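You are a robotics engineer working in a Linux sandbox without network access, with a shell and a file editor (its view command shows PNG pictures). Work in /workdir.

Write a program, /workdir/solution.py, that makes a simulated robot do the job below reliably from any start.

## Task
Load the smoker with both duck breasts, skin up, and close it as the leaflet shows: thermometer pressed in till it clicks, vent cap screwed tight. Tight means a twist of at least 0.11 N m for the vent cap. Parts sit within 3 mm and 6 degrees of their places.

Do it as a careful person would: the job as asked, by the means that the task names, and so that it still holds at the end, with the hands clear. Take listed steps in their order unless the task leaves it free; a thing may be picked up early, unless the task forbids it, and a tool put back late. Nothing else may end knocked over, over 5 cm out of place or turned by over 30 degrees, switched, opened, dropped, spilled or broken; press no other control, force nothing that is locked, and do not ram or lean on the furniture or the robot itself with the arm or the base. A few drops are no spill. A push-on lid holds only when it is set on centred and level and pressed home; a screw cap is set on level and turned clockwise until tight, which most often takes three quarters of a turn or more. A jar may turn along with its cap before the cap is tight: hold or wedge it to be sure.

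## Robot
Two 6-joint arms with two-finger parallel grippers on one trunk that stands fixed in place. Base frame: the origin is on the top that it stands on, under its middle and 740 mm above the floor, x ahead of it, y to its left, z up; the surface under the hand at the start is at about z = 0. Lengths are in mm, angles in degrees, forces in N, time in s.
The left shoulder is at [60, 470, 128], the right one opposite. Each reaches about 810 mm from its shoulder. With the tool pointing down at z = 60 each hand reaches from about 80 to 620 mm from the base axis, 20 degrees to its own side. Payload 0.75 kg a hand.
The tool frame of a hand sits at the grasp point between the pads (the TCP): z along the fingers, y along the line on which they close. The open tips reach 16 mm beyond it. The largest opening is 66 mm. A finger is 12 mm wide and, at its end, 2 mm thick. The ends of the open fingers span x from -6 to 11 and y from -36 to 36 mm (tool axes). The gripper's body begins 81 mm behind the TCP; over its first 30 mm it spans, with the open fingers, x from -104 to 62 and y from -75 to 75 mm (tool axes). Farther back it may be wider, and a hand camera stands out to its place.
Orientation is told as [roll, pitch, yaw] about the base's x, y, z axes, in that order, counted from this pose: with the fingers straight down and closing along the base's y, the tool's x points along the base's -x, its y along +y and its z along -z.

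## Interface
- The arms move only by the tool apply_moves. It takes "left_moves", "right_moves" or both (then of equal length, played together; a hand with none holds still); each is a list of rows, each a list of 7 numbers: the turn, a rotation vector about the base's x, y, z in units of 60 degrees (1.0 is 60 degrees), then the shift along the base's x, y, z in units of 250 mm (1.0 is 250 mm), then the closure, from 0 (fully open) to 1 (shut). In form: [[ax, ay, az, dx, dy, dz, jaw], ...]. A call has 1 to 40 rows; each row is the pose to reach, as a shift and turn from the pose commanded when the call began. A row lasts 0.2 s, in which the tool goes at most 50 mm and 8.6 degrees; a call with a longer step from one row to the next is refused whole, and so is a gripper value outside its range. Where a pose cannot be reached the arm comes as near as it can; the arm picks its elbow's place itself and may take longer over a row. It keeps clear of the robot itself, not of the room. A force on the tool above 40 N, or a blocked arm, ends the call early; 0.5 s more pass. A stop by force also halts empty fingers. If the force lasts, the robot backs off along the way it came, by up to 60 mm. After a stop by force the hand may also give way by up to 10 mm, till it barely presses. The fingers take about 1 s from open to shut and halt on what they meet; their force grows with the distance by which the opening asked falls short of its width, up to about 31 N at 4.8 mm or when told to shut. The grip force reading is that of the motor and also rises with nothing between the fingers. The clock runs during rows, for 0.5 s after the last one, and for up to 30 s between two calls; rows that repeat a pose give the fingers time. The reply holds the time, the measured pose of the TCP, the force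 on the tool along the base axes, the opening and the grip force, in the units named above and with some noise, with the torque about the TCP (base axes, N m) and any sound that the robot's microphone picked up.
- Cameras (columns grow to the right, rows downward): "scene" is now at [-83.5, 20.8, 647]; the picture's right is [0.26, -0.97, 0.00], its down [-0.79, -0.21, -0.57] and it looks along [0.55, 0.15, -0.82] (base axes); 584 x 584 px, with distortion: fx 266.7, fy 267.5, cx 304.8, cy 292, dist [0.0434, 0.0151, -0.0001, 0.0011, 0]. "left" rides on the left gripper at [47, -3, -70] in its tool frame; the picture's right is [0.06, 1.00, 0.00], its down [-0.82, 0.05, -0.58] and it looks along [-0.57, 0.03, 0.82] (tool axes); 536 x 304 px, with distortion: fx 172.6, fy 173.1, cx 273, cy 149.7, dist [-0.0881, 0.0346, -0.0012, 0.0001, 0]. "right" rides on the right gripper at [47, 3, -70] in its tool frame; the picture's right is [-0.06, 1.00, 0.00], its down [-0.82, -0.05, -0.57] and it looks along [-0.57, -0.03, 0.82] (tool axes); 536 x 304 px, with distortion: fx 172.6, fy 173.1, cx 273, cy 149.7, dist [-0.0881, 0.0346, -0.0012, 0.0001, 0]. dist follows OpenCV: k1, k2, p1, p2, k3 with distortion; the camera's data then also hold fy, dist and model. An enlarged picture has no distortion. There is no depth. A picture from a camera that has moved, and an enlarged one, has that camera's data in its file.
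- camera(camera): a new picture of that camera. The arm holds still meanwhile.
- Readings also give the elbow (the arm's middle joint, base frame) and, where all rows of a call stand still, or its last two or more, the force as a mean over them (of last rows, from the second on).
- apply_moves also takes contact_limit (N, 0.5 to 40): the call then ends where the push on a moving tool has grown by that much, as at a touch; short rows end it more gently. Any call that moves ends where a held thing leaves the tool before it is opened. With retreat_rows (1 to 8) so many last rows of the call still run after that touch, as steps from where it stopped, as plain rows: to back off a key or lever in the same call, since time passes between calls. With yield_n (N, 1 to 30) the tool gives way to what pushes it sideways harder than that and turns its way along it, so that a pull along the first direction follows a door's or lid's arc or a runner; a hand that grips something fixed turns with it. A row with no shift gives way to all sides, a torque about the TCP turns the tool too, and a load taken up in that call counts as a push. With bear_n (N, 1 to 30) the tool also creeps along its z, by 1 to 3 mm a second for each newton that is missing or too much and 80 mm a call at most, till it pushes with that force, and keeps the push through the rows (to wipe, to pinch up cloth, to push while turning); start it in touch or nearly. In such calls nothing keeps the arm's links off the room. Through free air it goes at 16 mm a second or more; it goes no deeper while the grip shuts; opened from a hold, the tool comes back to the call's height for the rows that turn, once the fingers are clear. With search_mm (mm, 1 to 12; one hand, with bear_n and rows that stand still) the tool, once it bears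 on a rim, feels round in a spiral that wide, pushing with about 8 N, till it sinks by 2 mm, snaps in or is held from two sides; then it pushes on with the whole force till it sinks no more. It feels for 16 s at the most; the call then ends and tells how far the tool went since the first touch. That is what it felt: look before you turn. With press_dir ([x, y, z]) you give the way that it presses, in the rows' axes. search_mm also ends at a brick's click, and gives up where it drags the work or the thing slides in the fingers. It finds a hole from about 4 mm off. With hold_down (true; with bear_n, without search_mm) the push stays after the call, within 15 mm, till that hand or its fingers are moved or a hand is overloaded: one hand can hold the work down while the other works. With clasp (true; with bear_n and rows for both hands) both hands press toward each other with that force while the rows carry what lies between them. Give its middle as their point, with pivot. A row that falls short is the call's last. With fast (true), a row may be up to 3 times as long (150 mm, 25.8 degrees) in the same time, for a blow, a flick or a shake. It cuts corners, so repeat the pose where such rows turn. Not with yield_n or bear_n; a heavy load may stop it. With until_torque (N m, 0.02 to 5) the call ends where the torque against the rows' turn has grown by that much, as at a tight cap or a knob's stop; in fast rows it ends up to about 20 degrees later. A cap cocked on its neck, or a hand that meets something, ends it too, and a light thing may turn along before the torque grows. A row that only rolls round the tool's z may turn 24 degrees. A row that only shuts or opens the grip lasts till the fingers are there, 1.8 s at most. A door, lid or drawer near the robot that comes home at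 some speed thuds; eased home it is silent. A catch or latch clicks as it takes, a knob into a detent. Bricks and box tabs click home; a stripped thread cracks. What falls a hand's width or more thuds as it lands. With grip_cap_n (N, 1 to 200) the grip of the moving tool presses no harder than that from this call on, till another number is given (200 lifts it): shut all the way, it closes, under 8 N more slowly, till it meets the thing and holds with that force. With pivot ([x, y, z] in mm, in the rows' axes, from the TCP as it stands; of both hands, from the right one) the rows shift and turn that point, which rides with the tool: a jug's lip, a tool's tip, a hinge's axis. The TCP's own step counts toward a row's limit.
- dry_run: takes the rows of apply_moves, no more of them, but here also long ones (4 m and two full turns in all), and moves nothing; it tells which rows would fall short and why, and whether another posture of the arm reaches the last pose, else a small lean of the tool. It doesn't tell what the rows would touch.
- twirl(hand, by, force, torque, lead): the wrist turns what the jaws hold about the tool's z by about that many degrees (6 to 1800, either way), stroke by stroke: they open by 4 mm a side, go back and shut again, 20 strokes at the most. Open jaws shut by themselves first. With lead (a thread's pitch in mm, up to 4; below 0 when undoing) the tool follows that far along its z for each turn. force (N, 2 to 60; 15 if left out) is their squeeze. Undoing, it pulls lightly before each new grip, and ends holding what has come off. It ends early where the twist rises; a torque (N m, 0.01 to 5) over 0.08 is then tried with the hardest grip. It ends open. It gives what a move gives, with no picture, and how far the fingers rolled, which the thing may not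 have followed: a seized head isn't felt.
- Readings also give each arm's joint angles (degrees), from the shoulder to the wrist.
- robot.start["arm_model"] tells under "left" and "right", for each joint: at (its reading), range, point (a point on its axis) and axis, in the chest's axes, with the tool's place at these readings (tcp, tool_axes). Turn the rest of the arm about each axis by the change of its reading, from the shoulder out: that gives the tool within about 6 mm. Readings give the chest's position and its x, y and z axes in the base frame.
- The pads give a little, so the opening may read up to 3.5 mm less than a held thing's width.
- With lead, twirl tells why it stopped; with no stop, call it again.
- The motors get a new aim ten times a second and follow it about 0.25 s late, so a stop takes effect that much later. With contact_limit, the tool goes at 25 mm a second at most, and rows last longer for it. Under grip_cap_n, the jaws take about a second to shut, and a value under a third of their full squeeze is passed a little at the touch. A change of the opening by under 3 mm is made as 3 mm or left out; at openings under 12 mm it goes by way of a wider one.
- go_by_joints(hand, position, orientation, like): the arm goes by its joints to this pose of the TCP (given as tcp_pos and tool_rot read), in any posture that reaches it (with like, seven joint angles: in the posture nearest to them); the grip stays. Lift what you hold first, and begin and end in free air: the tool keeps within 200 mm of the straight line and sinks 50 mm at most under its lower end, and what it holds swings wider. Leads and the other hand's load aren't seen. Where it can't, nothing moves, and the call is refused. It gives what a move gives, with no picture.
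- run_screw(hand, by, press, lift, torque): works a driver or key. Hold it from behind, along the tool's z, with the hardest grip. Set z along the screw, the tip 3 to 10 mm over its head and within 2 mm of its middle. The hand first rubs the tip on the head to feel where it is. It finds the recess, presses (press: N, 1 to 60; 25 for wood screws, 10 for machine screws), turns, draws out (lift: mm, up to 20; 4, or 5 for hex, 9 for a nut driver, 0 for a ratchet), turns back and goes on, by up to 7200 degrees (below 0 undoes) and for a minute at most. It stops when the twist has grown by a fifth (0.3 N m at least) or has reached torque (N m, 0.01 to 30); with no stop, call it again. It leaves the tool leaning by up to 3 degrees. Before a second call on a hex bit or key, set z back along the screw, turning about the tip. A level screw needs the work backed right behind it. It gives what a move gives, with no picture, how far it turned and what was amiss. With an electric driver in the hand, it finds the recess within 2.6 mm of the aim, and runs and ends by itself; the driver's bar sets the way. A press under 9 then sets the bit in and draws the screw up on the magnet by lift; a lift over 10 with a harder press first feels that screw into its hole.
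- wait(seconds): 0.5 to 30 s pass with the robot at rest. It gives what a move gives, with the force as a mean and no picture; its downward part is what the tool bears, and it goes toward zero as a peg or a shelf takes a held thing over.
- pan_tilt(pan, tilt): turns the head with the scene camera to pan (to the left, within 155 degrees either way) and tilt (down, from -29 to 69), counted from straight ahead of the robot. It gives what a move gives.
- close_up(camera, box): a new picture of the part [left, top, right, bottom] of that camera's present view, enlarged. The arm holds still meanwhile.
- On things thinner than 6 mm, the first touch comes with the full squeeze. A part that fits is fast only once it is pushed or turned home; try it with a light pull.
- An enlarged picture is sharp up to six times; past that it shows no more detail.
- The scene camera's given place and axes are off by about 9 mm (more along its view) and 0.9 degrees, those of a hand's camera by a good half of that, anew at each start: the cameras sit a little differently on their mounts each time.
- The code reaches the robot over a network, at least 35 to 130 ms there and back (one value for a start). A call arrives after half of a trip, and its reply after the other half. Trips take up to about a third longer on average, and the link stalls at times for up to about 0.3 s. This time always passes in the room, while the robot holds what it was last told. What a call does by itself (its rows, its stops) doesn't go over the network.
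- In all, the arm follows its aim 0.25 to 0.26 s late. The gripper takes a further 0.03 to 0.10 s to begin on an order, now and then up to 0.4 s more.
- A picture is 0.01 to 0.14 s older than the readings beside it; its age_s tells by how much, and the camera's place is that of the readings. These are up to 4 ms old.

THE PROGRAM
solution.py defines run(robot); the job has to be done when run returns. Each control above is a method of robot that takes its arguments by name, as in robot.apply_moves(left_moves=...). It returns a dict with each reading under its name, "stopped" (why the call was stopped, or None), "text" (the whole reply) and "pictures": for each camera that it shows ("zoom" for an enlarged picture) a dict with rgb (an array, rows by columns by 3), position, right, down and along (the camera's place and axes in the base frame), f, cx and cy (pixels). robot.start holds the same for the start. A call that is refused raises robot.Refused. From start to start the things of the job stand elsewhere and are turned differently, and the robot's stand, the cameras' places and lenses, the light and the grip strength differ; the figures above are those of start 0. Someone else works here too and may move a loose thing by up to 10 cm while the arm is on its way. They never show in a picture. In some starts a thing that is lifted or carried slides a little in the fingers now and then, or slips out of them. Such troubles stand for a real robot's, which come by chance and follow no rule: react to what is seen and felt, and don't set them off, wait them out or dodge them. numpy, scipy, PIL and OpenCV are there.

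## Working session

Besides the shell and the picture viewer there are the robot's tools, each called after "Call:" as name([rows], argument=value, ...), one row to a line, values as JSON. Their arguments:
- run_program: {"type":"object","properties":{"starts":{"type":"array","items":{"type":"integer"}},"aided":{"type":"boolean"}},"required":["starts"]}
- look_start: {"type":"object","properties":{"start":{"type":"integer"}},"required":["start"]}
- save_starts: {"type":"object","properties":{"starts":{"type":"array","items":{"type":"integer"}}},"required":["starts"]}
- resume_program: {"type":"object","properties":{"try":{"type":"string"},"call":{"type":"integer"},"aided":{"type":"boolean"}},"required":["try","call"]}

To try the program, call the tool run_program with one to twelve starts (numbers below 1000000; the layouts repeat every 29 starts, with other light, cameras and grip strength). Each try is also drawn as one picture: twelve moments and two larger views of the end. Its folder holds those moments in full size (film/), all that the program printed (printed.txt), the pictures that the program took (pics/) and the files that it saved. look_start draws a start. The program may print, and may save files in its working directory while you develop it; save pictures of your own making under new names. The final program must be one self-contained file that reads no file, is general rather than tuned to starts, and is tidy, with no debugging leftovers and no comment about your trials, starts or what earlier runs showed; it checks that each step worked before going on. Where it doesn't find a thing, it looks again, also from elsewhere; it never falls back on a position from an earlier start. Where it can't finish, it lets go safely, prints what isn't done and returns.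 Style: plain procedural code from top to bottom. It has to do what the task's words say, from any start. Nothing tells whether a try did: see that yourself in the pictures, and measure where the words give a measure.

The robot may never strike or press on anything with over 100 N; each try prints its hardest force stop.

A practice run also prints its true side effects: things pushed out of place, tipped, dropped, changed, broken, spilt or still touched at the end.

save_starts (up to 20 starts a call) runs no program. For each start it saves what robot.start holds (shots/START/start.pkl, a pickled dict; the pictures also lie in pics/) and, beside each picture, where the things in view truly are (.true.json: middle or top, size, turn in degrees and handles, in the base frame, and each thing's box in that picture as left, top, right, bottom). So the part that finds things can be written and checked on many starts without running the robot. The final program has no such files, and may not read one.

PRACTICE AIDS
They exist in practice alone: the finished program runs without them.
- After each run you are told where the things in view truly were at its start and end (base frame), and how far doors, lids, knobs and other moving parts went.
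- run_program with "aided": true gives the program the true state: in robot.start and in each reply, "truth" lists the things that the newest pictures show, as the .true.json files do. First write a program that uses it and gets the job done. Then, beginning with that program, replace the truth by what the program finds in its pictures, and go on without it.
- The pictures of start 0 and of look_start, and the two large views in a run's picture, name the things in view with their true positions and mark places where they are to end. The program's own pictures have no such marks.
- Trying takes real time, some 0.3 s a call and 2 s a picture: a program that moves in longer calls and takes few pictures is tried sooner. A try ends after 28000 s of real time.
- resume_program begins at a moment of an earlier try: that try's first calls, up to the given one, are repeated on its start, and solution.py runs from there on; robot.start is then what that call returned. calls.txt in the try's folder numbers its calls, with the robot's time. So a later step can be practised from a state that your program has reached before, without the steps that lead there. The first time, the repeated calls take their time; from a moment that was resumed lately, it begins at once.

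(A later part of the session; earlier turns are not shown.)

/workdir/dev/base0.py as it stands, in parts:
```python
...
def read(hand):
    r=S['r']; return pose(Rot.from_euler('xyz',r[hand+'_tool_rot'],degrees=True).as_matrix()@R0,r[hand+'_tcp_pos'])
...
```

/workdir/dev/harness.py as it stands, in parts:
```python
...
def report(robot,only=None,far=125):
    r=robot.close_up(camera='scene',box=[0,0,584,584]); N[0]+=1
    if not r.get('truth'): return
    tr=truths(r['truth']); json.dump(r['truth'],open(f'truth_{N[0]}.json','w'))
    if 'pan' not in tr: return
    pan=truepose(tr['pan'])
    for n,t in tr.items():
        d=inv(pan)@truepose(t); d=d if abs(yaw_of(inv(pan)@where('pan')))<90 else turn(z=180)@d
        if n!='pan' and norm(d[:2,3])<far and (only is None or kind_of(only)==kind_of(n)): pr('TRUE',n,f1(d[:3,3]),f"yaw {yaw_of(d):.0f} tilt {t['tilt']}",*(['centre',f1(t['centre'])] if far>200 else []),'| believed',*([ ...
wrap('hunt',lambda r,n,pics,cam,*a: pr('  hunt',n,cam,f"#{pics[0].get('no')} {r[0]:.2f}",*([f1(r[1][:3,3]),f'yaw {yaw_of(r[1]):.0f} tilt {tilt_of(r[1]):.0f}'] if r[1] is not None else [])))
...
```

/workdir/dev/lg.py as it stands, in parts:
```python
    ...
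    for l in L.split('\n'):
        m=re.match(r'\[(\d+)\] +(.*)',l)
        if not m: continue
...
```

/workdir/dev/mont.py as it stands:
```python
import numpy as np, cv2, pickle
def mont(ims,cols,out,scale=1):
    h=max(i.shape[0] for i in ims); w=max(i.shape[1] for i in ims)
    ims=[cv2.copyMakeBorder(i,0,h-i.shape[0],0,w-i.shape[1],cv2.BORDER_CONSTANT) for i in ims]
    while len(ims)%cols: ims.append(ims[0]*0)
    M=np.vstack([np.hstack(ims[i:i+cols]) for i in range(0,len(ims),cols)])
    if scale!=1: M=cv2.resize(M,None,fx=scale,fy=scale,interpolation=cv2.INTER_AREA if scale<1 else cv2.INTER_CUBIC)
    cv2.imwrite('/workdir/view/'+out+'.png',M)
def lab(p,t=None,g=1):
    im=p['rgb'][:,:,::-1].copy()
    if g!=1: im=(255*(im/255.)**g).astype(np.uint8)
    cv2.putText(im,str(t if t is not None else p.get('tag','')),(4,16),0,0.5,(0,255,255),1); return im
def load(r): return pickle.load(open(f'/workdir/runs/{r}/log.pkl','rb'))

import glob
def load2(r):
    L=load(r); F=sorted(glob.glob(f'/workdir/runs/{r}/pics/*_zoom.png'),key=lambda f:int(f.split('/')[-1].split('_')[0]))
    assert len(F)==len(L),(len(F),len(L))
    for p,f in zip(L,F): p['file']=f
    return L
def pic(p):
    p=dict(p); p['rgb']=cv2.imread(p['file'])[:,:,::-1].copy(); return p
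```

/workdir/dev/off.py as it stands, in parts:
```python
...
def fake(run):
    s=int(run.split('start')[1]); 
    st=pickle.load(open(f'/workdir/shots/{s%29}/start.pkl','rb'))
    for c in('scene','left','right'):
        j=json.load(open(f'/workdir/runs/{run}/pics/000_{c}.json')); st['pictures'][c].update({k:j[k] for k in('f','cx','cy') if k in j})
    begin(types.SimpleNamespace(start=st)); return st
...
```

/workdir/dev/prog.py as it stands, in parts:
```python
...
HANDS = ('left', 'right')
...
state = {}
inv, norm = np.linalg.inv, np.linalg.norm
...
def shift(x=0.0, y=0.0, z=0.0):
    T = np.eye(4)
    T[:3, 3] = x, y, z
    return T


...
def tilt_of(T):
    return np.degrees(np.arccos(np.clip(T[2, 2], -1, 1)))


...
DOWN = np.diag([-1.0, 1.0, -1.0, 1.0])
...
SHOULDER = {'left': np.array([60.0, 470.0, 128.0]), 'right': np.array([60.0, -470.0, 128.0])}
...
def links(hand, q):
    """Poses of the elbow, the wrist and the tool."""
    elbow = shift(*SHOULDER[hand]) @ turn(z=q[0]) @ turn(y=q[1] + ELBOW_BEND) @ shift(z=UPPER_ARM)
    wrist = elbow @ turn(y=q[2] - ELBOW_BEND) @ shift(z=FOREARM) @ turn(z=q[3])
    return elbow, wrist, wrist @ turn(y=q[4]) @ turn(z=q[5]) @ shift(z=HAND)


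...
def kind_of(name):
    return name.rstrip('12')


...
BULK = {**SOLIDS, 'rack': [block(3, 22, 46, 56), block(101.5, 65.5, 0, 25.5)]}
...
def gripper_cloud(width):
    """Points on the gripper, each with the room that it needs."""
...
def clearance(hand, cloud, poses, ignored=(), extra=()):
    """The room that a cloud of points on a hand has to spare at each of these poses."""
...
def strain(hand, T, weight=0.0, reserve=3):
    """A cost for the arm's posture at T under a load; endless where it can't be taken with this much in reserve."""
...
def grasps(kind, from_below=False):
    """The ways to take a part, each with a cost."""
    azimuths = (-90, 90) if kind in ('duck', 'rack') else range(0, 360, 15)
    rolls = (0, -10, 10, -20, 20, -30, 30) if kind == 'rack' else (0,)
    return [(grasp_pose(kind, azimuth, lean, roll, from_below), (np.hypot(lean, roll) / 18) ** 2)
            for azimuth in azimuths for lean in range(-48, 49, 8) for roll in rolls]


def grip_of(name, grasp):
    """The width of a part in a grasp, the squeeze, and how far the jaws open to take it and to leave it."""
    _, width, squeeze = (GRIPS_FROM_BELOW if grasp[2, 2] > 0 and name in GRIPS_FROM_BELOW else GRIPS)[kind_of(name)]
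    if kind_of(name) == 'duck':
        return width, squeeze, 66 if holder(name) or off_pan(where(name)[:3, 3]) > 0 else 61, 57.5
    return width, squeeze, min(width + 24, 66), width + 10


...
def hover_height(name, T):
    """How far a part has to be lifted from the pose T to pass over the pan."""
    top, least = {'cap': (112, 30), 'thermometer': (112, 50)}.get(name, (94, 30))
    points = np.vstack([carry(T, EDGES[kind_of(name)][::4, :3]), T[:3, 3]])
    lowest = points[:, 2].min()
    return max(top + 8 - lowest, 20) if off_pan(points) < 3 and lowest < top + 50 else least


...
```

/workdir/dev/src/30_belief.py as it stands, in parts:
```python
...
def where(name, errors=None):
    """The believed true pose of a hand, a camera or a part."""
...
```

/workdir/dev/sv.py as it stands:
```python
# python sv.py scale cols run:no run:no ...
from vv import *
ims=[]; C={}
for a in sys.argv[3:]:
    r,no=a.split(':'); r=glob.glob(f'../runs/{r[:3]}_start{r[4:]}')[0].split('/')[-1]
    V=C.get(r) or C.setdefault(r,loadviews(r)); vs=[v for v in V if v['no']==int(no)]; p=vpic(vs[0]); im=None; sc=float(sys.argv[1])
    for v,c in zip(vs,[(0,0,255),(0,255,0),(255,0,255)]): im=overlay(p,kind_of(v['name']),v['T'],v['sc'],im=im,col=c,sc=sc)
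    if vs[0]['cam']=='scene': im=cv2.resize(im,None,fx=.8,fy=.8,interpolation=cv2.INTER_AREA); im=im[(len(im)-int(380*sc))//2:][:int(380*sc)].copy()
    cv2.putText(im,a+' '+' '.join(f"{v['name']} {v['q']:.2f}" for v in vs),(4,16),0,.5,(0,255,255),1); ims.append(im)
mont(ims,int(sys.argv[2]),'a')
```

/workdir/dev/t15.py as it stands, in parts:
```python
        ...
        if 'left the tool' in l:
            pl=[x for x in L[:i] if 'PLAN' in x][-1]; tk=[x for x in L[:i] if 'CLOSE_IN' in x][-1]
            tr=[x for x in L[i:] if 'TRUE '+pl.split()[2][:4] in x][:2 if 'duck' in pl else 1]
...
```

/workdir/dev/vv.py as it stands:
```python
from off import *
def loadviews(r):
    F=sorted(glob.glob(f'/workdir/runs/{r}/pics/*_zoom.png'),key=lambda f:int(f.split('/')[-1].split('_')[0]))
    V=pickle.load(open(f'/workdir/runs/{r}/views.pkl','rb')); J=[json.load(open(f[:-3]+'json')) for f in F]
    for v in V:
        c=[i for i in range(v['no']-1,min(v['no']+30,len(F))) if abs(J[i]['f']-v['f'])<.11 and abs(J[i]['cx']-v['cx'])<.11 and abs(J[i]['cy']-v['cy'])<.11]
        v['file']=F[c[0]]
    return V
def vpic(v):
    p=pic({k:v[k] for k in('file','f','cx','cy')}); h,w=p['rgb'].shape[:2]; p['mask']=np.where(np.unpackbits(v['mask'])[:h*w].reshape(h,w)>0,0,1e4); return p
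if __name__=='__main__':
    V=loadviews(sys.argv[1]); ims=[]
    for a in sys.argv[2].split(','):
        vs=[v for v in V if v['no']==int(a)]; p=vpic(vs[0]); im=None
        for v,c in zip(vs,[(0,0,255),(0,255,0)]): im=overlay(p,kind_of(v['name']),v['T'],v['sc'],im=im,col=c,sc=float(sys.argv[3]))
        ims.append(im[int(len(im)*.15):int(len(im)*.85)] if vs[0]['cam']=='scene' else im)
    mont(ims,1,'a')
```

```bash
cd /workdir/dev; cat > t17.py <<'E'
from off import *
import glob,re
rows=[]
for d in sorted(glob.glob('/workdir/runs/02[4567]_*')):
    L=open(d+'/log.txt').read().split('\n'); D=pickle.load(open(d+'/drv.pkl','rb'))
    for i,l in enumerate(L):
        m=re.match(r'\[(\d+)\] TAKE (\w+) (\w+) True',l)
        if not m: continue
        t,n,h=int(m.group(1)),m.group(2),m.group(3)
        k=max(j for j in range(len(D)) if D[j][h][4]<=t+.51); c,q,F,M,tt=D[k][h]; q0=D[k-1][h][1]
        e,w,T=links(h,q); r=[norm((X[:3,3]-SHOULDER[h])[:2])/300 for X in (e,w,T)]
        load=.425*r[0]+.4*r[1]+.225*r[2]
        nxt=''.join(L[i+1:i+4]); stop='passed its' in nxt or 'blocked' in nxt
        rows.append((kind_of(n),r[2]*300,load,c[1]-q[1],q[1]-q0[1],stop,d[-3:]))
for kind in('lid','tray','rack','duck','cup','cap','thermometer'):
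    R=sorted([r for r in rows if r[0]==kind],key=lambda r:r[1])
    print(kind,len(R)); R=R if kind=='lid' else R[-7:]
    print('  '+' | '.join(f'{r[1]:.0f} L{r[2]:.2f} {r[3]:.1f} dq{r[4]:.1f}'+(' STOP' if r[5] else '') for r in R[::1 if len(R)<10 else 1]))
E
python t17.py
```

```text
lid 39
  318 L0.62 -2.0 dq-4.3 | 322 L0.63 -2.1 dq-4.2 | 324 L0.77 -2.3 dq-3.5 | 391 L1.02 -2.8 dq-2.8 | 401 L0.99 -2.7 dq-3.0 | 402 L1.03 -2.8 dq-2.7 | 407 L0.96 -2.8 dq-3.1 | 407 L1.05 -3.0 dq-2.6 | 411 L1.00 -2.9 dq-2.7 | 417 L1.01 -3.1 dq-2.8 | 420 L1.09 -2.8 dq-2.8 | 420 L0.97 -3.0 dq-3.1 | 422 L1.09 -2.8 dq-2.7 | 424 L1.06 -2.9 dq-2.7 | 427 L1.00 -2.9 dq-2.9 | 454 L1.14 -3.1 dq-2.6 | 457 L1.21 -3.1 dq-2.5 | 469 L1.33 -3.4 dq-2.4 | 470 L1.41 -3.9 dq-1.7 | 474 L1.04 -3.0 dq-3.3 | 484 L1.16 -3.3 dq-2.6 | 486 L1.33 -3.3 dq-2.2 | 489 L1.24 -3.6 dq-2.4 | 499 L1.21 -3.2 dq-2.6 | 528 L1.41 -3.5 dq-1.6 | 530 L1.43 -3.7 dq-1.6 | 535 L1.43 -3.4 dq-2.2 | 538 L1.24 -3.5 dq-2.6 | 539 L1.24 -3.2 dq-2.9 | 573 L1.50 -3.6 dq-1.6 | 652 L1.63 -4.9 dq-0.3 STOP | 663 L1.56 -6.2 dq-0.2 STOP | 666 L1.57 -5.9 dq-0.2 | 669 L1.62 -5.6 dq-0.2 STOP | 669 L1.60 -6.0 dq-0.2 STOP | 673 L1.59 -6.3 dq-0.2 STOP | 675 L1.66 -5.4 dq-0.1 STOP | 676 L1.66 -5.6 dq-0.1 STOP | 679 L1.67 -5.4 dq-0.0 STOP
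tray 57
  390 L0.88 -2.3 dq-3.6 | 493 L1.29 -3.3 dq-3.9 | 515 L1.29 -3.0 dq-3.9 | 515 L1.37 -2.9 dq-3.7 | 529 L1.34 -3.4 dq-3.8 | 531 L1.36 -3.7 dq-3.5 | 540 L1.38 -3.0 dq-3.4
rack 49
  495 L1.09 -2.7 dq-4.5 | 501 L1.31 -3.0 dq-2.1 | 553 L1.40 -2.8 dq-1.9 | 632 L1.56 -3.4 dq-1.5 | 637 L1.57 -3.8 dq-1.1 | 651 L1.62 -3.3 dq-1.3 | 654 L1.62 -3.7 dq-0.8
duck 108
  568 L1.52 -3.1 dq-1.8 | 569 L1.57 -3.2 dq-1.1 | 578 L1.58 -3.5 dq-1.3 | 590 L1.50 -3.2 dq-2.0 | 593 L1.58 -3.0 dq-1.5 | 615 L1.59 -3.4 dq-1.6 | 635 L1.59 -3.5 dq-1.8
cup 45
  422 L1.08 -2.5 dq-2.6 | 423 L1.10 -2.3 dq-2.8 | 494 L0.91 -0.2 dq0.0 | 517 L1.28 -2.6 dq-6.3 | 521 L1.31 -2.8 dq-5.5 | 541 L1.49 -3.0 dq-1.8 | 543 L1.48 -3.1 dq-1.7
cap 24
  493 L1.30 -2.9 dq-2.1 | 519 L1.41 -3.0 dq-1.7 | 521 L1.41 -2.6 dq-2.2 | 524 L1.39 -2.5 dq-2.6 | 526 L1.45 -2.8 dq-2.3 | 528 L1.40 -2.9 dq-2.1 | 567 L1.50 -3.1 dq-1.5
thermometer 33
  460 L0.83 -0.1 dq0.0 | 464 L0.81 -0.3 dq0.0 | 467 L0.82 -0.4 dq0.0 | 484 L1.40 -2.4 dq-3.6 | 565 L1.40 -3.2 dq-3.4 | 593 L1.38 -2.8 dq-4.5 | 726 L1.69 -3.5 dq-2.5
```

```bash
cd /workdir/dev; cat > lg2.py <<'E'
# python lg2.py RUN START [t0 t1]: medium log of recoveries
import sys,re
t0,t1=(float(x) for x in (sys.argv[3:5] or (0,1e9)))
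for l in open(f'/workdir/runs/{sys.argv[1]}_start{sys.argv[2]}/log.txt'):
    m=re.match(r'\[(\d+)\] +(.*)',l)
    if not m or not t0<=int(m.group(1))<=t1: continue
    w=m.group(2); k=w.split()[0] if w else ''
    if k in('off','jaw','R','LOCATE_PAN','TAKE_STOCK','RECOVER','TRAVEL','INSPECT') or k.startswith('see#'): continue
    if k in('CLOSE_IN','LOCATE','IN_PLACE','CALIBRATE_ARM','CALIBRATE_FINGERS') and 'True' in w or k=='detect' and int(m.group(1))<45: continue
    w=re.sub(r' cpu \d+','',w); w=re.sub(r'(\d)\.\d\b',r'\1',w) if k not in('detect','hunt') else re.sub(r'(\d)\.\d(?= )',r'\1',w)
    w=w.replace('stopped in row','').replace('the commanded pose is now the measured one','').replace('thermometer','th').replace(' believed',' bel').replace('tilt ','t').replace('yaw ','y').replace('centre','c')
    print(m.group(1),w[:105])
E
python lg2.py 027 291 45 480
```

```text
57 detect cup left #39 0.61 267 218 7 y-0 t2
57 detect cup left #40 0.75 267 218 8 y-0 t1
57 PLAN cup left seat lean 8 0 0 4 0 span 315
70 TAKE cup left True
70 PLAN cup left seat lean 8 0 0 4 0 span 327
73 TEXT heard: thud
73 STOP FORCED left the tool cup 294 114 158
76 PUT cup False
84 detect cup scene #46 0.73 274 170 3 y0 t1
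84 hunt cup scene #46 0.76 276 171 -0 y3 t0
84 detect cup scene #46 0.73 274 170 2 y-0 t1
84 TRUE cup -91 137 0 y81 t0 c 282 170 8 | bel -90 139 -4 t1
94 detect cup left #65 0.62 279 170 1 y-0 t2
94 hunt cup left #65 0.65 279 169 16 y-14 t177
94 detect cup left #66 0.76 279 171 -0 y0 t1
94 hunt cup left #66 0.77 279 171 -0 y0 t1
94 PLAN cup left seat lean 8 0 0 4 15 span 355
111 TAKE cup left True
111 PLAN cup left seat lean 9 0 0 4 15 span 366
114 TEXT heard: thud
114 STOP FORCED left the tool cup 288 122 160
117 PUT cup False
124 detect cup scene #72 0.70 283 143 4 y-0 t1
124 hunt cup scene #72 0.71 284 144 1 y1 t1
124 detect cup scene #72 0.70 283 143 3 y0 t1
124 TRUE cup -74 117 0 y81 t0 c 291 144 8 | bel -72 117 -4 t0
135 detect cup left #91 0.62 288 144 1 y-0 t2
135 hunt cup left #91 0.63 289 143 16 y-2 t178
135 detect cup left #92 0.76 289 143 0 y0 t1
135 hunt cup left #92 0.76 289 143 -0 y0 t1
135 PLAN cup left seat lean 8 0 0 4 60 span 392
150 TAKE cup left True
150 PLAN cup left seat lean 9 0 0 4 60 span 400
178 PUT cup True
188 SEATED cup left True
188 TRUE cup -0 -0 4 y121 t0 | bel -0 0 3 t1
188 INSTALL cup True
193 detect puck left #121 0.61 444 213 5 y0 t3
193 detect puck left #122 0.50 444 213 7 y0 t4
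193 PLAN puck left seat lean 0 0 0 9 -15 span 460
204 TAKE puck left True
204 PLAN puck left seat lean 1 0 0 9 -15 span 468
207 TEXT heard: thud
207 STOP FORCED left the tool puck 350 70 158
210 PUT puck False
218 detect puck scene #128 0.34 377 137 4 y-0 t3
218 hunt puck scene #128 0.36 374 140 2 y3 t9
218 detect puck scene #128 0.35 369 138 8 y-0 t9
218 TRUE puck 9 139 14 y87 t90 c 378 139 24 | bel 8 142 3 t9
228 detect puck left #146 0.41 379 132 8 y0 t24
228 hunt puck left #146 0.55 369 138 19 y-9 t88
228 detect puck left #147 0.29 380 135 6 y-0 t7
228 hunt puck left #147 0.40 369 140 21 y-10 t88
228 PLAN puck none
244 detect puck scene #149 0.32 374 139 2 y0 t6
244 hunt puck scene #149 0.36 374 139 2 y0 t7
244 detect puck scene #149 0.35 305 9 9 y0 t3
244 TRUE puck 9 139 14 y87 t90 c 378 139 24 | bel 8 147 10 t88
255 detect puck left #167 0.34 378 130 6 y0 t28
255 hunt puck left #167 0.50 369 137 19 y-12 t88
255 detect puck left #168 0.27 378 134 5 y0 t2
255 hunt puck left #168 0.39 368 139 21 y7 t88
255 PLAN puck none
273 detect puck scene #170 0.35 373 139 3 y-0 t8
273 hunt puck scene #170 0.29 372 143 16 y2 t46
273 detect puck scene #170 0.35 369 138 8 y-0 t8
273 TRUE puck 9 139 14 y87 t90 c 378 139 24 | bel 8 146 11 t88
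283 detect puck left #188 0.38 379 130 6 y0 t27
283 hunt puck left #188 0.49 369 138 20 y5 t87
283 detect puck left #189 0.29 381 134 4 y-0 t4
283 hunt puck left #189 0.34 369 139 20 y-10 t87
283 PLAN puck none
300 detect puck scene #191 0.35 373 139 3 y0 t7
300 hunt puck scene #191 0.33 372 143 16 y2 t45
300 detect puck scene #191 0.36 369 138 8 y0 t8
300 TRUE puck 9 139 14 y87 t90 c 378 139 24 | bel 8 147 10 t88
309 detect puck left #209 0.35 378 130 6 y0 t28
309 hunt puck left #209 0.48 369 137 18 y-11 t88
309 detect puck left #210 0.31 378 134 6 y0 t3
309 hunt puck left #210 0.36 368 139 20 y7 t88
309 PLAN puck none
324 detect puck scene #212 0.35 373 139 3 y0 t8
324 hunt puck scene #212 0.33 372 143 16 y2 t46
324 detect puck scene #212 0.35 369 138 8 y-0 t8
324 TRUE puck 9 139 14 y87 t90 c 378 139 24 | bel 8 146 11 t88
335 detect puck left #230 0.36 378 130 7 y0 t28
335 hunt puck left #230 0.52 368 138 20 y-11 t88
335 detect puck left #231 0.29 379 133 4 y0 t5
335 hunt puck left #231 0.36 368 139 20 y-10 t88
335 PLAN puck none
350 detect puck scene #233 0.34 373 139 2 y0 t6
350 hunt puck scene #233 0.35 374 139 1 y0 t5
350 detect puck scene #233 0.35 368 138 9 y-0 t7
350 TRUE puck 9 139 14 y87 t90 c 378 139 24 | bel 7 145 12 t88
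360 detect puck left #251 0.32 378 130 6 y-0 t27
360 hunt puck left #251 0.49 369 137 19 y-11 t88
360 detect puck left #252 0.29 379 133 4 y0 t4
360 hunt puck left #252 0.34 369 139 20 y8 t87
360 PLAN puck none
378 detect puck scene #254 0.37 373 139 3 y0 t8
378 hunt puck scene #254 0.33 371 143 15 y2 t45
378 detect puck scene #254 0.34 368 138 9 y-0 t8
378 TRUE puck 9 139 14 y87 t90 c 378 139 24 | bel 8 147 10 t88
378 INSTALL puck False
378 PLAN tray left seat lean 8 0 0 30 0 span 234
398 TAKE tray left True
398 PLAN tray left seat lean 9 0 0 30 0 span 251
405 STOP FORCED left the tool tray 315 47 167
407 PUT tray False
414 detect tray scene #285 0.68 350 244 5 y154 t4
414 hunt tray scene #285 0.70 354 247 0 y154 t2
414 detect tray scene #285 0.37 298 13 29 y160 t2
414 detect puck scene #285 0.25 356 116 4 y-71 t15
414 TRUE tray -51 230 9 y173 t0 c 350 245 20 | bel -49 233 5 t1
449 PLAN tray left seat lean 8 0 0 30 180 span 353
462 TAKE tray left True
462 PLAN tray left seat lean 8 0 0 30 180 span 362
480 PUT tray True
```

```bash
cd /workdir/dev; python lg.py 027 | cut -c1-700 | grep -A1 '== 29[24578]\|== 30\|== 293'
```

```text
== 292 L2 tr:l8 [102 in_place tray] [102 seated tray left] [102 in_place tray] tr:l8 ra:l8 [177 SLIP] [179 travel left false] [179 put rack] ra:l8 du1:r32 [281 SLIP] [286 travel right false] [286 put duck1] [322 plan duck1 none] [370 plan duck1 none] [431 plan duck1 none] [488 plan duck1 none] [540 plan duck1 none] [591 plan duck1 none] [618 install duck1] du2:l16 [663 SLIP] [668 travel left false] [668 put duck2] du2:l16 [723 SLIP] [728 travel left false] [728 put duck2] du2:l16 END t814 cpu371
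      tra 0,1,30 y1 | rac 0,0,34 y1 | duc -50,-1,62 y-1 | duc 166,-16,6 y-20 t12
== 293 L3 li:r32 [80 SLIP] [81 travel right false] [81 set_down lid] li:r32 > li:l0 [255 put lid] th:r8 [319 SLIP] [321 travel right false] [321 set_down thermometer] th:l16 [394 SLIP] [396 travel left false] [396 put thermometer] [446 close_in thermometer left] [449 take thermometer left] [498 close_in thermometer left] [501 take thermometer left] [528 inspect thermometer] [570 close_in thermometer left] [573 take thermometer left] [598 inspect thermometer] [640 close_in thermometer left] [643 take thermometer left] [666 plan thermometer none] [707 install thermometer] ca:l0 [751 thud] [751 SLIP] [754 travel left false] [754 put cap] [783 close_in cap left] [786 take cap left] [809 close_in
      lid -0,-1,88 y0 | the -82,-361,-3 t62 | cap -134,-48,8 t90
== 294 L4 cu:l0 [86 SLIP] [89 travel left false] [89 put cup] cu:l0 [126 thud] [126 SLIP] [128 travel left false] [128 put cup] cu:l8 pu:l0 [212 thud] [212 SLIP] [215 travel left false] [215 put puck] pu:l0 [250 SLIP] [253 travel left false] [253 put puck] [289 SLIP] [289 take puck left] [317 STOP the force on the tool passed its limit at 57] [332 close_in puck left] [336 take puck left] pu:l0 tr:l0 [419 SLIP] [421 travel left false] [421 put tray] tr:l0 [508 in_place tray] [508 seated tray left] END t508 cpu113
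      cup 1,1,4 | puc 1,-0,10 | tra 0,-2,30 y0
== 295 L5 tr:l32 ra:l33 [148 SLIP] [150 travel left false] [150 put rack] ra:l33 du1:r0 [274 SLIP] [279 travel right false] [279 put duck1] du1:r0 [325 SLIP] [330 travel right false] [330 put duck1] du1:r0 du2:r0 [416 thud] [416 SLIP] [421 travel right false] [421 put duck2] du2:r8 [474 thud] [474 SLIP] [479 travel right false] [479 put duck2] du2:r16 END t560 cpu138
      tra 2,1,30 y0 | rac -1,1,34 y0 | duc 49,1,62 y-1 | duc -51,-1,62 y-2
--
== 297 L7 cu:l0 [82 thud] [82 SLIP] [85 travel left false] [85 put cup] cu:l0 [117 SLIP] [117 travel left false] [117 put cup] cu:l0 pu:l0 [189 SLIP] [189 travel left false] [189 put puck] pu:l0 [222 thud] [222 SLIP] [225 travel left false] [225 put puck] pu:l0 tr:l0 [296 SLIP] [298 travel left false] [298 put tray] tr:l0 END t366 cpu87
      cup 0,-1,4 | puc -1,-2,10 | tra 1,-0,30 y1
== 298 L8 tr:l0 ra:l0 [120 SLIP] [122 travel left false] [122 put rack] ra:l8 du1:r8 [217 SLIP] [222 travel right false] [222 put duck1] du1:r8 [276 SLIP] [281 travel right false] [281 put duck1] du1:l0 [350 in_place duck1] [350 seated duck1 left] [350 in_place duck1] [360 inspect duck1] [365 inspect duck1] [373 inspect duck1] du1:l0 [418 in_place duck1] [418 seated duck1 left] [418 in_place duck1] [428 inspect duck1] [432 inspect duck1] [441 inspect duck1] du1:l0 [487 in_place duck1] [487 seated duck1 left] [487 in_place duck1] [507 close_in duck1 right] [511 take duck1 right] [516 in_place duck1] [541 close_in duck1 right] [544 take duck1 right] [554 install duck1] du2:r32 [576 thud] [576 
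      tra 1,1,30 y0 | rac 1,2,35 y0 t1 | duc -238,-414,190 y-76 t20 | duc -33,-47,60 y0 t179
--
== 300 L10 cu:l8 [76 SLIP] [80 travel left false] [80 put cup] cu:r164 [125 thud] [125 SLIP] [128 travel right false] [128 hand_over cup] cu:r164 [201 take cup left] [201 hand_over cup] cu:l24 > pu:l8 [290 thud] [290 SLIP] [294 travel left false] [294 put puck] pu:l8 [328 thud] [328 SLIP] [331 travel left false] [331 put puck] [382 take puck right] [428 take puck right] [471 take puck right] [507 take puck left] [555 take puck right] [562 install puck] tr:l16 [588 SLIP] [590 travel left false] [590 put tray] tr:l16 [679 put tray] > tr:l16 [801 put tray] [813 plan tray none] > tr:l16 [915 put tray] > tr:l16 [996 put tray] > tr:l16 [1099 put tray] > tr:l24 [1188 put tray] [1198 install tray] >
      cup -1,-1,4 | puc -65,46,18 t90 | tra -63,415,176 y0 t6
== 301 L11 tr:l8 [131 in_place tray] [131 seated tray left] [131 in_place tray] tr:l8 ra:l10 [198 SLIP] [200 travel left false] [200 put rack] ra:l13 du1:r8 [316 SLIP] [321 travel right false] [321 put duck1] du1:r8 [368 SLIP] [372 travel right false] [372 put duck1] [403 plan duck1 none] du1:r8 [519 in_place duck1] [519 seated duck1 right] [519 in_place duck1] [527 inspect duck1] [536 inspect duck1] [547 inspect duck1] [554 inspect duck1] [565 inspect duck1] [575 inspect duck1] [584 inspect duck1] [591 inspect duck1] [591 locate duck1] [601 inspect duck1] [612 inspect duck1] [632 close_in duck1 left] [635 take duck1 left] [641 in_place duck1] [650 inspect duck1] [659 inspect duck1] [670 ins
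      tra 1,-1,30 y0 | rac -0,-0,34 y0 | duc -50,-2,62 y-2 | duc 51,-10,87 y-90 t173
```

```bash
cd /workdir/dev; cat > rs.py <<'E'
# restore a pickled state of a run
from off import *
def restore(run,tag):
    f=sorted(glob.glob(f'/workdir/runs/{run}/state_{tag}*.pkl'))[0]; S=pickle.load(open(f,'rb')); fake(run); args=S.pop('args',None); state.update(S); return args
def picture(run,no,F={}):
    if run not in F: F[run]=sorted(glob.glob(f'/workdir/runs/{run}/pics/*_zoom.png'),key=lambda f:int(f.split('/')[-1].split('_')[0]))
    f=F[run][no-1]; p=json.load(open(f[:-3]+'json')); p['rgb']=cv2.imread(f)[:,:,::-1].copy(); p['no']=no; return p
def why(name,inverted=False,top=12):
    src=where(name); wide,narrow=(gripper_cloud(w) for w in grip_of(name,np.eye(4)@DOWN)[2:]); out=[]
    for h in HANDS:
        for g,e in grasps(kind_of(name),inverted):
            T=src@g; s=max(strain(h,p) for p in (T,shift(z=hover_height(name,src))@T,T@shift(z=-45)))
            if s==np.inf or tilt_of(T@DOWN)>75: continue
            c=clearance(h,wide,[T@shift(z=-z) for z in (0,20,45)]+[shift(z=30)@T],[name],[(BULK[kind_of(name)],src)])
            out.append((c.min(),h,tilt_of(T@DOWN),tilt_of(g@DOWN),s,c,T[:3,3]))
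    for o in sorted(out,key=lambda o:-o[0])[:top]: print(o[1],'tool tilt %.0f lean %.0f strain %.1f'%o[2:5],o[5],o[6])
E
ls ../runs/027_start291/*.pkl | head -30 | xargs -n1 basename | tr '\n' ' '; python - <<'E'
from rs import *
restore('027_start291','puck_228'); print(inv(where('pan'))@where('puck')); why('puck')
E
python sv.py 0.6 3 027_291:146 027_291:147 027_291:148
```

```text
drv.pkl state_hunt_cup_left_65.pkl state_hunt_cup_left_66.pkl state_hunt_cup_left_91.pkl state_hunt_cup_left_92.pkl state_hunt_cup_scene_46.pkl state_hunt_cup_scene_72.pkl state_hunt_puck_left_146.pkl state_hunt_puck_left_147.pkl state_hunt_puck_left_167.pkl state_hunt_puck_left_168.pkl state_hunt_puck_left_188.pkl state_hunt_puck_left_189.pkl state_hunt_puck_left_209.pkl state_hunt_puck_left_210.pkl state_hunt_puck_left_230.pkl state_hunt_puck_left_231.pkl state_hunt_puck_left_251.pkl state_hunt_puck_left_252.pkl state_hunt_puck_scene_128.pkl state_hunt_puck_scene_149.pkl state_hunt_puck_scene_170.pkl state_hunt_puck_scene_191.pkl state_hunt_puck_scene_212.pkl state_hunt_puck_scene_233.pkl state_hunt_puck_scene_254.pkl state_hunt_tray_scene_285.pkl state_puck_228.pkl state_puck_255.pkl state_puck_283.pkl [[  0.    0.    1.    4.6]
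 [  0.2   1.   -0.  140.6]
 [ -1.    0.2   0.   20.4]
 [  0.    0.    0.    1. ]]Traceback (most recent call last):
  File "/workdir/dev/sv.py", line 6, in <module>
    V=C.get(r) or C.setdefault(r,loadviews(r)); vs=[v for v in V if v['no']==int(no)]; p=vpic(vs[0]); im=None; sc=float(sys.argv[1])
                                                                                              ~~^^^
IndexError: list index out of range
```

```bash
cd /workdir/dev; python lg2.py 027 293 394 900 | grep -v 'detect\|SEATED' | head -60; python lg2.py 027 300 328 430 | head -30
```

```text
394 STOP FORCED left the tool th 353 158 159
396 PUT th False
403 hunt th scene #218 0.37 254 202 82 y-10 t119
403 TRUE th -82 -360 -3 y107 t62 c 394 -131 22 | bel -108 161 103 t2
426 hunt th left #240 0.40 259 270 73 y-14 t115
426 hunt th left #241 0.32 285 299 110 y-11 t116
426 PLAN th left seat lean 32 98 0 -15 -75 span 211
446 CLOSE_IN th left False
449 TAKE th left False
455 hunt th scene #244 0.20 254 188 79 y9 t105
455 TRUE th -82 -360 -3 y107 t62 c 394 -131 22 | bel -108 161 103 t2
477 hunt th left #266 0.36 259 269 72 y-13 t116
477 hunt th left #267 0.29 285 299 110 y-11 t116
477 PLAN th left seat lean 48 98 0 -15 -75 span 195
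498 CLOSE_IN th left False
501 TAKE th left False
507 hunt th scene #270 0.26 361 415 98 y-4 t50
507 TRUE th -82 -360 -3 y107 t62 c 394 -131 22 | bel -108 162 103 t2
528 hunt th left #292 0.36 259 270 73 y-14 t115
528 hunt th left #293 0.18 255 349 1 y5 t64
541 hunt th left #294 0.42 445 439 -3 y1 t1
541 hunt th left #295 0.67 270 435 24 y-0 t1
553 hunt th left #297 0.55 260 418 31 y1 t58
553 hunt th left #298 0.65 262 460 15 y1 t2
553 PLAN th left seat lean 0 98 0 -15 -30 span 250
570 CLOSE_IN th left False
573 TAKE th left False
576 hunt th scene #304 0.22 367 593 73 y-4 t42
576 TRUE th -82 -360 -3 y107 t62 c 394 -131 22 | bel -109 161 104 t2
598 hunt th left #326 0.36 258 269 72 y-13 t115
598 hunt th left #327 0.21 260 348 -0 y5 t64
612 hunt th left #328 0.42 444 439 -4 y1 t1
612 hunt th left #329 0.67 269 436 24 y-0 t0
624 hunt th left #331 0.55 260 419 33 y2 t58
624 hunt th left #332 0.65 261 460 16 y0 t2
624 PLAN th left seat lean 0 98 0 -15 -45 span 248
640 CLOSE_IN th left False
643 TAKE th left False
646 hunt th scene #338 0.19 361 593 73 y-4 t42
646 TRUE th -82 -360 -3 y107 t62 c 394 -131 22 | bel -108 161 103 t2
666 hunt th left #360 0.39 257 252 40 y-14 t116
666 hunt th left #361 0.23 251 346 -0 y4 t64
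666 PLAN th none
707 hunt th scene #363 0.28 268 195 125 y4 t123
707 TRUE th -82 -360 -3 y107 t62 c 394 -131 22 | bel -108 161 103 t2
707 INSTALL th False
726 PLAN cap left seat lean 0 -88 0 15 0 span 526
746 TAKE cap left True
746 PLAN cap left seat lean 2 -88 0 15 0 span 534
751 TEXT heard: thud
751 STOP FORCED left the tool cap 256 175 161
754 PUT cap False
761 hunt cap scene #404 0.45 211 139 52 y-6 t86
761 TRUE cap -134 -47 7 y-121 t90 c 238 145 16 | bel 77 118 104 t12
774 hunt cap left #426 0.34 577 357 18 y5 t43
774 hunt cap left #427 0.43 431 432 66 y8 t142
774 PLAN cap left hand lean 164 300 0 310 -150 span 328
783 CLOSE_IN cap left False
786 TAKE cap left False
789 hunt cap scene #430 0.08 623 801 34 y15 t108
328 TEXT heard: thud
328 STOP FORCED left the tool puck 313 4 160
331 PUT puck False
340 detect puck scene #180 0.15 388 -685 3 y-0 t4
340 hunt puck scene #180 0.27 269 42 25 y-8 t90
340 detect puck scene #180 0.32 305 -17 9 y0 t3
340 TRUE puck -61 37 18 y-156 t90 c 263 28 28 | bel -17 -3 16 t4
353 detect puck left #198 0.35 309 -17 8 y-0 t3
353 hunt puck left #198 0.39 300 -4 29 y2 t8
353 detect puck left #199 0.36 310 -14 12 y0 t1
353 hunt puck left #199 0.42 303 -10 26 y-0 t0
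353 PLAN puck right seat lean 0 0 0 9 15 span 534
382 TAKE puck right False
386 detect puck scene #206 0.14 387 -685 3 y-0 t5
386 hunt puck scene #206 0.33 268 42 22 y-9 t91
386 detect puck scene #206 0.38 305 -16 9 y-0 t3
386 TRUE puck -61 37 18 y-156 t90 c 263 28 28 | bel -17 -3 16 t4
400 detect puck left #224 0.33 308 -15 13 y-0 t1
400 hunt puck left #224 0.38 306 -13 16 y1 t1
400 detect puck left #225 0.32 310 -15 13 y-0 t2
400 hunt puck left #225 0.45 303 -11 26 y-0 t1
400 PLAN puck right seat lean 0 0 0 9 -45 span 535
428 TAKE puck right False
```

```bash
cd /workdir; wc -l dev/src/*.py; cat solution.py; ls runs | tail -20
```

```text
  100 dev/src/10_base.py
  167 dev/src/20_shapes.py
  150 dev/src/30_belief.py
  197 dev/src/40_fit.py
  236 dev/src/45_find.py
  142 dev/src/50_move.py
  263 dev/src/60_plan.py
  164 dev/src/65_search.py
  206 dev/src/70_act.py
   92 dev/src/80_close.py
  126 dev/src/90_run.py
 1843 total
import sys; sys.path.insert(0,'/workdir/dev')
from exp13 import run
026_start225
026_start226
026_start227
026_start228
026_start229
026_start230
026_start231
026_start232
027_start290
027_start291
027_start292
027_start293
027_start294
027_start295
027_start296
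027_start297
027_start298
027_start299
027_start300
027_start301
```

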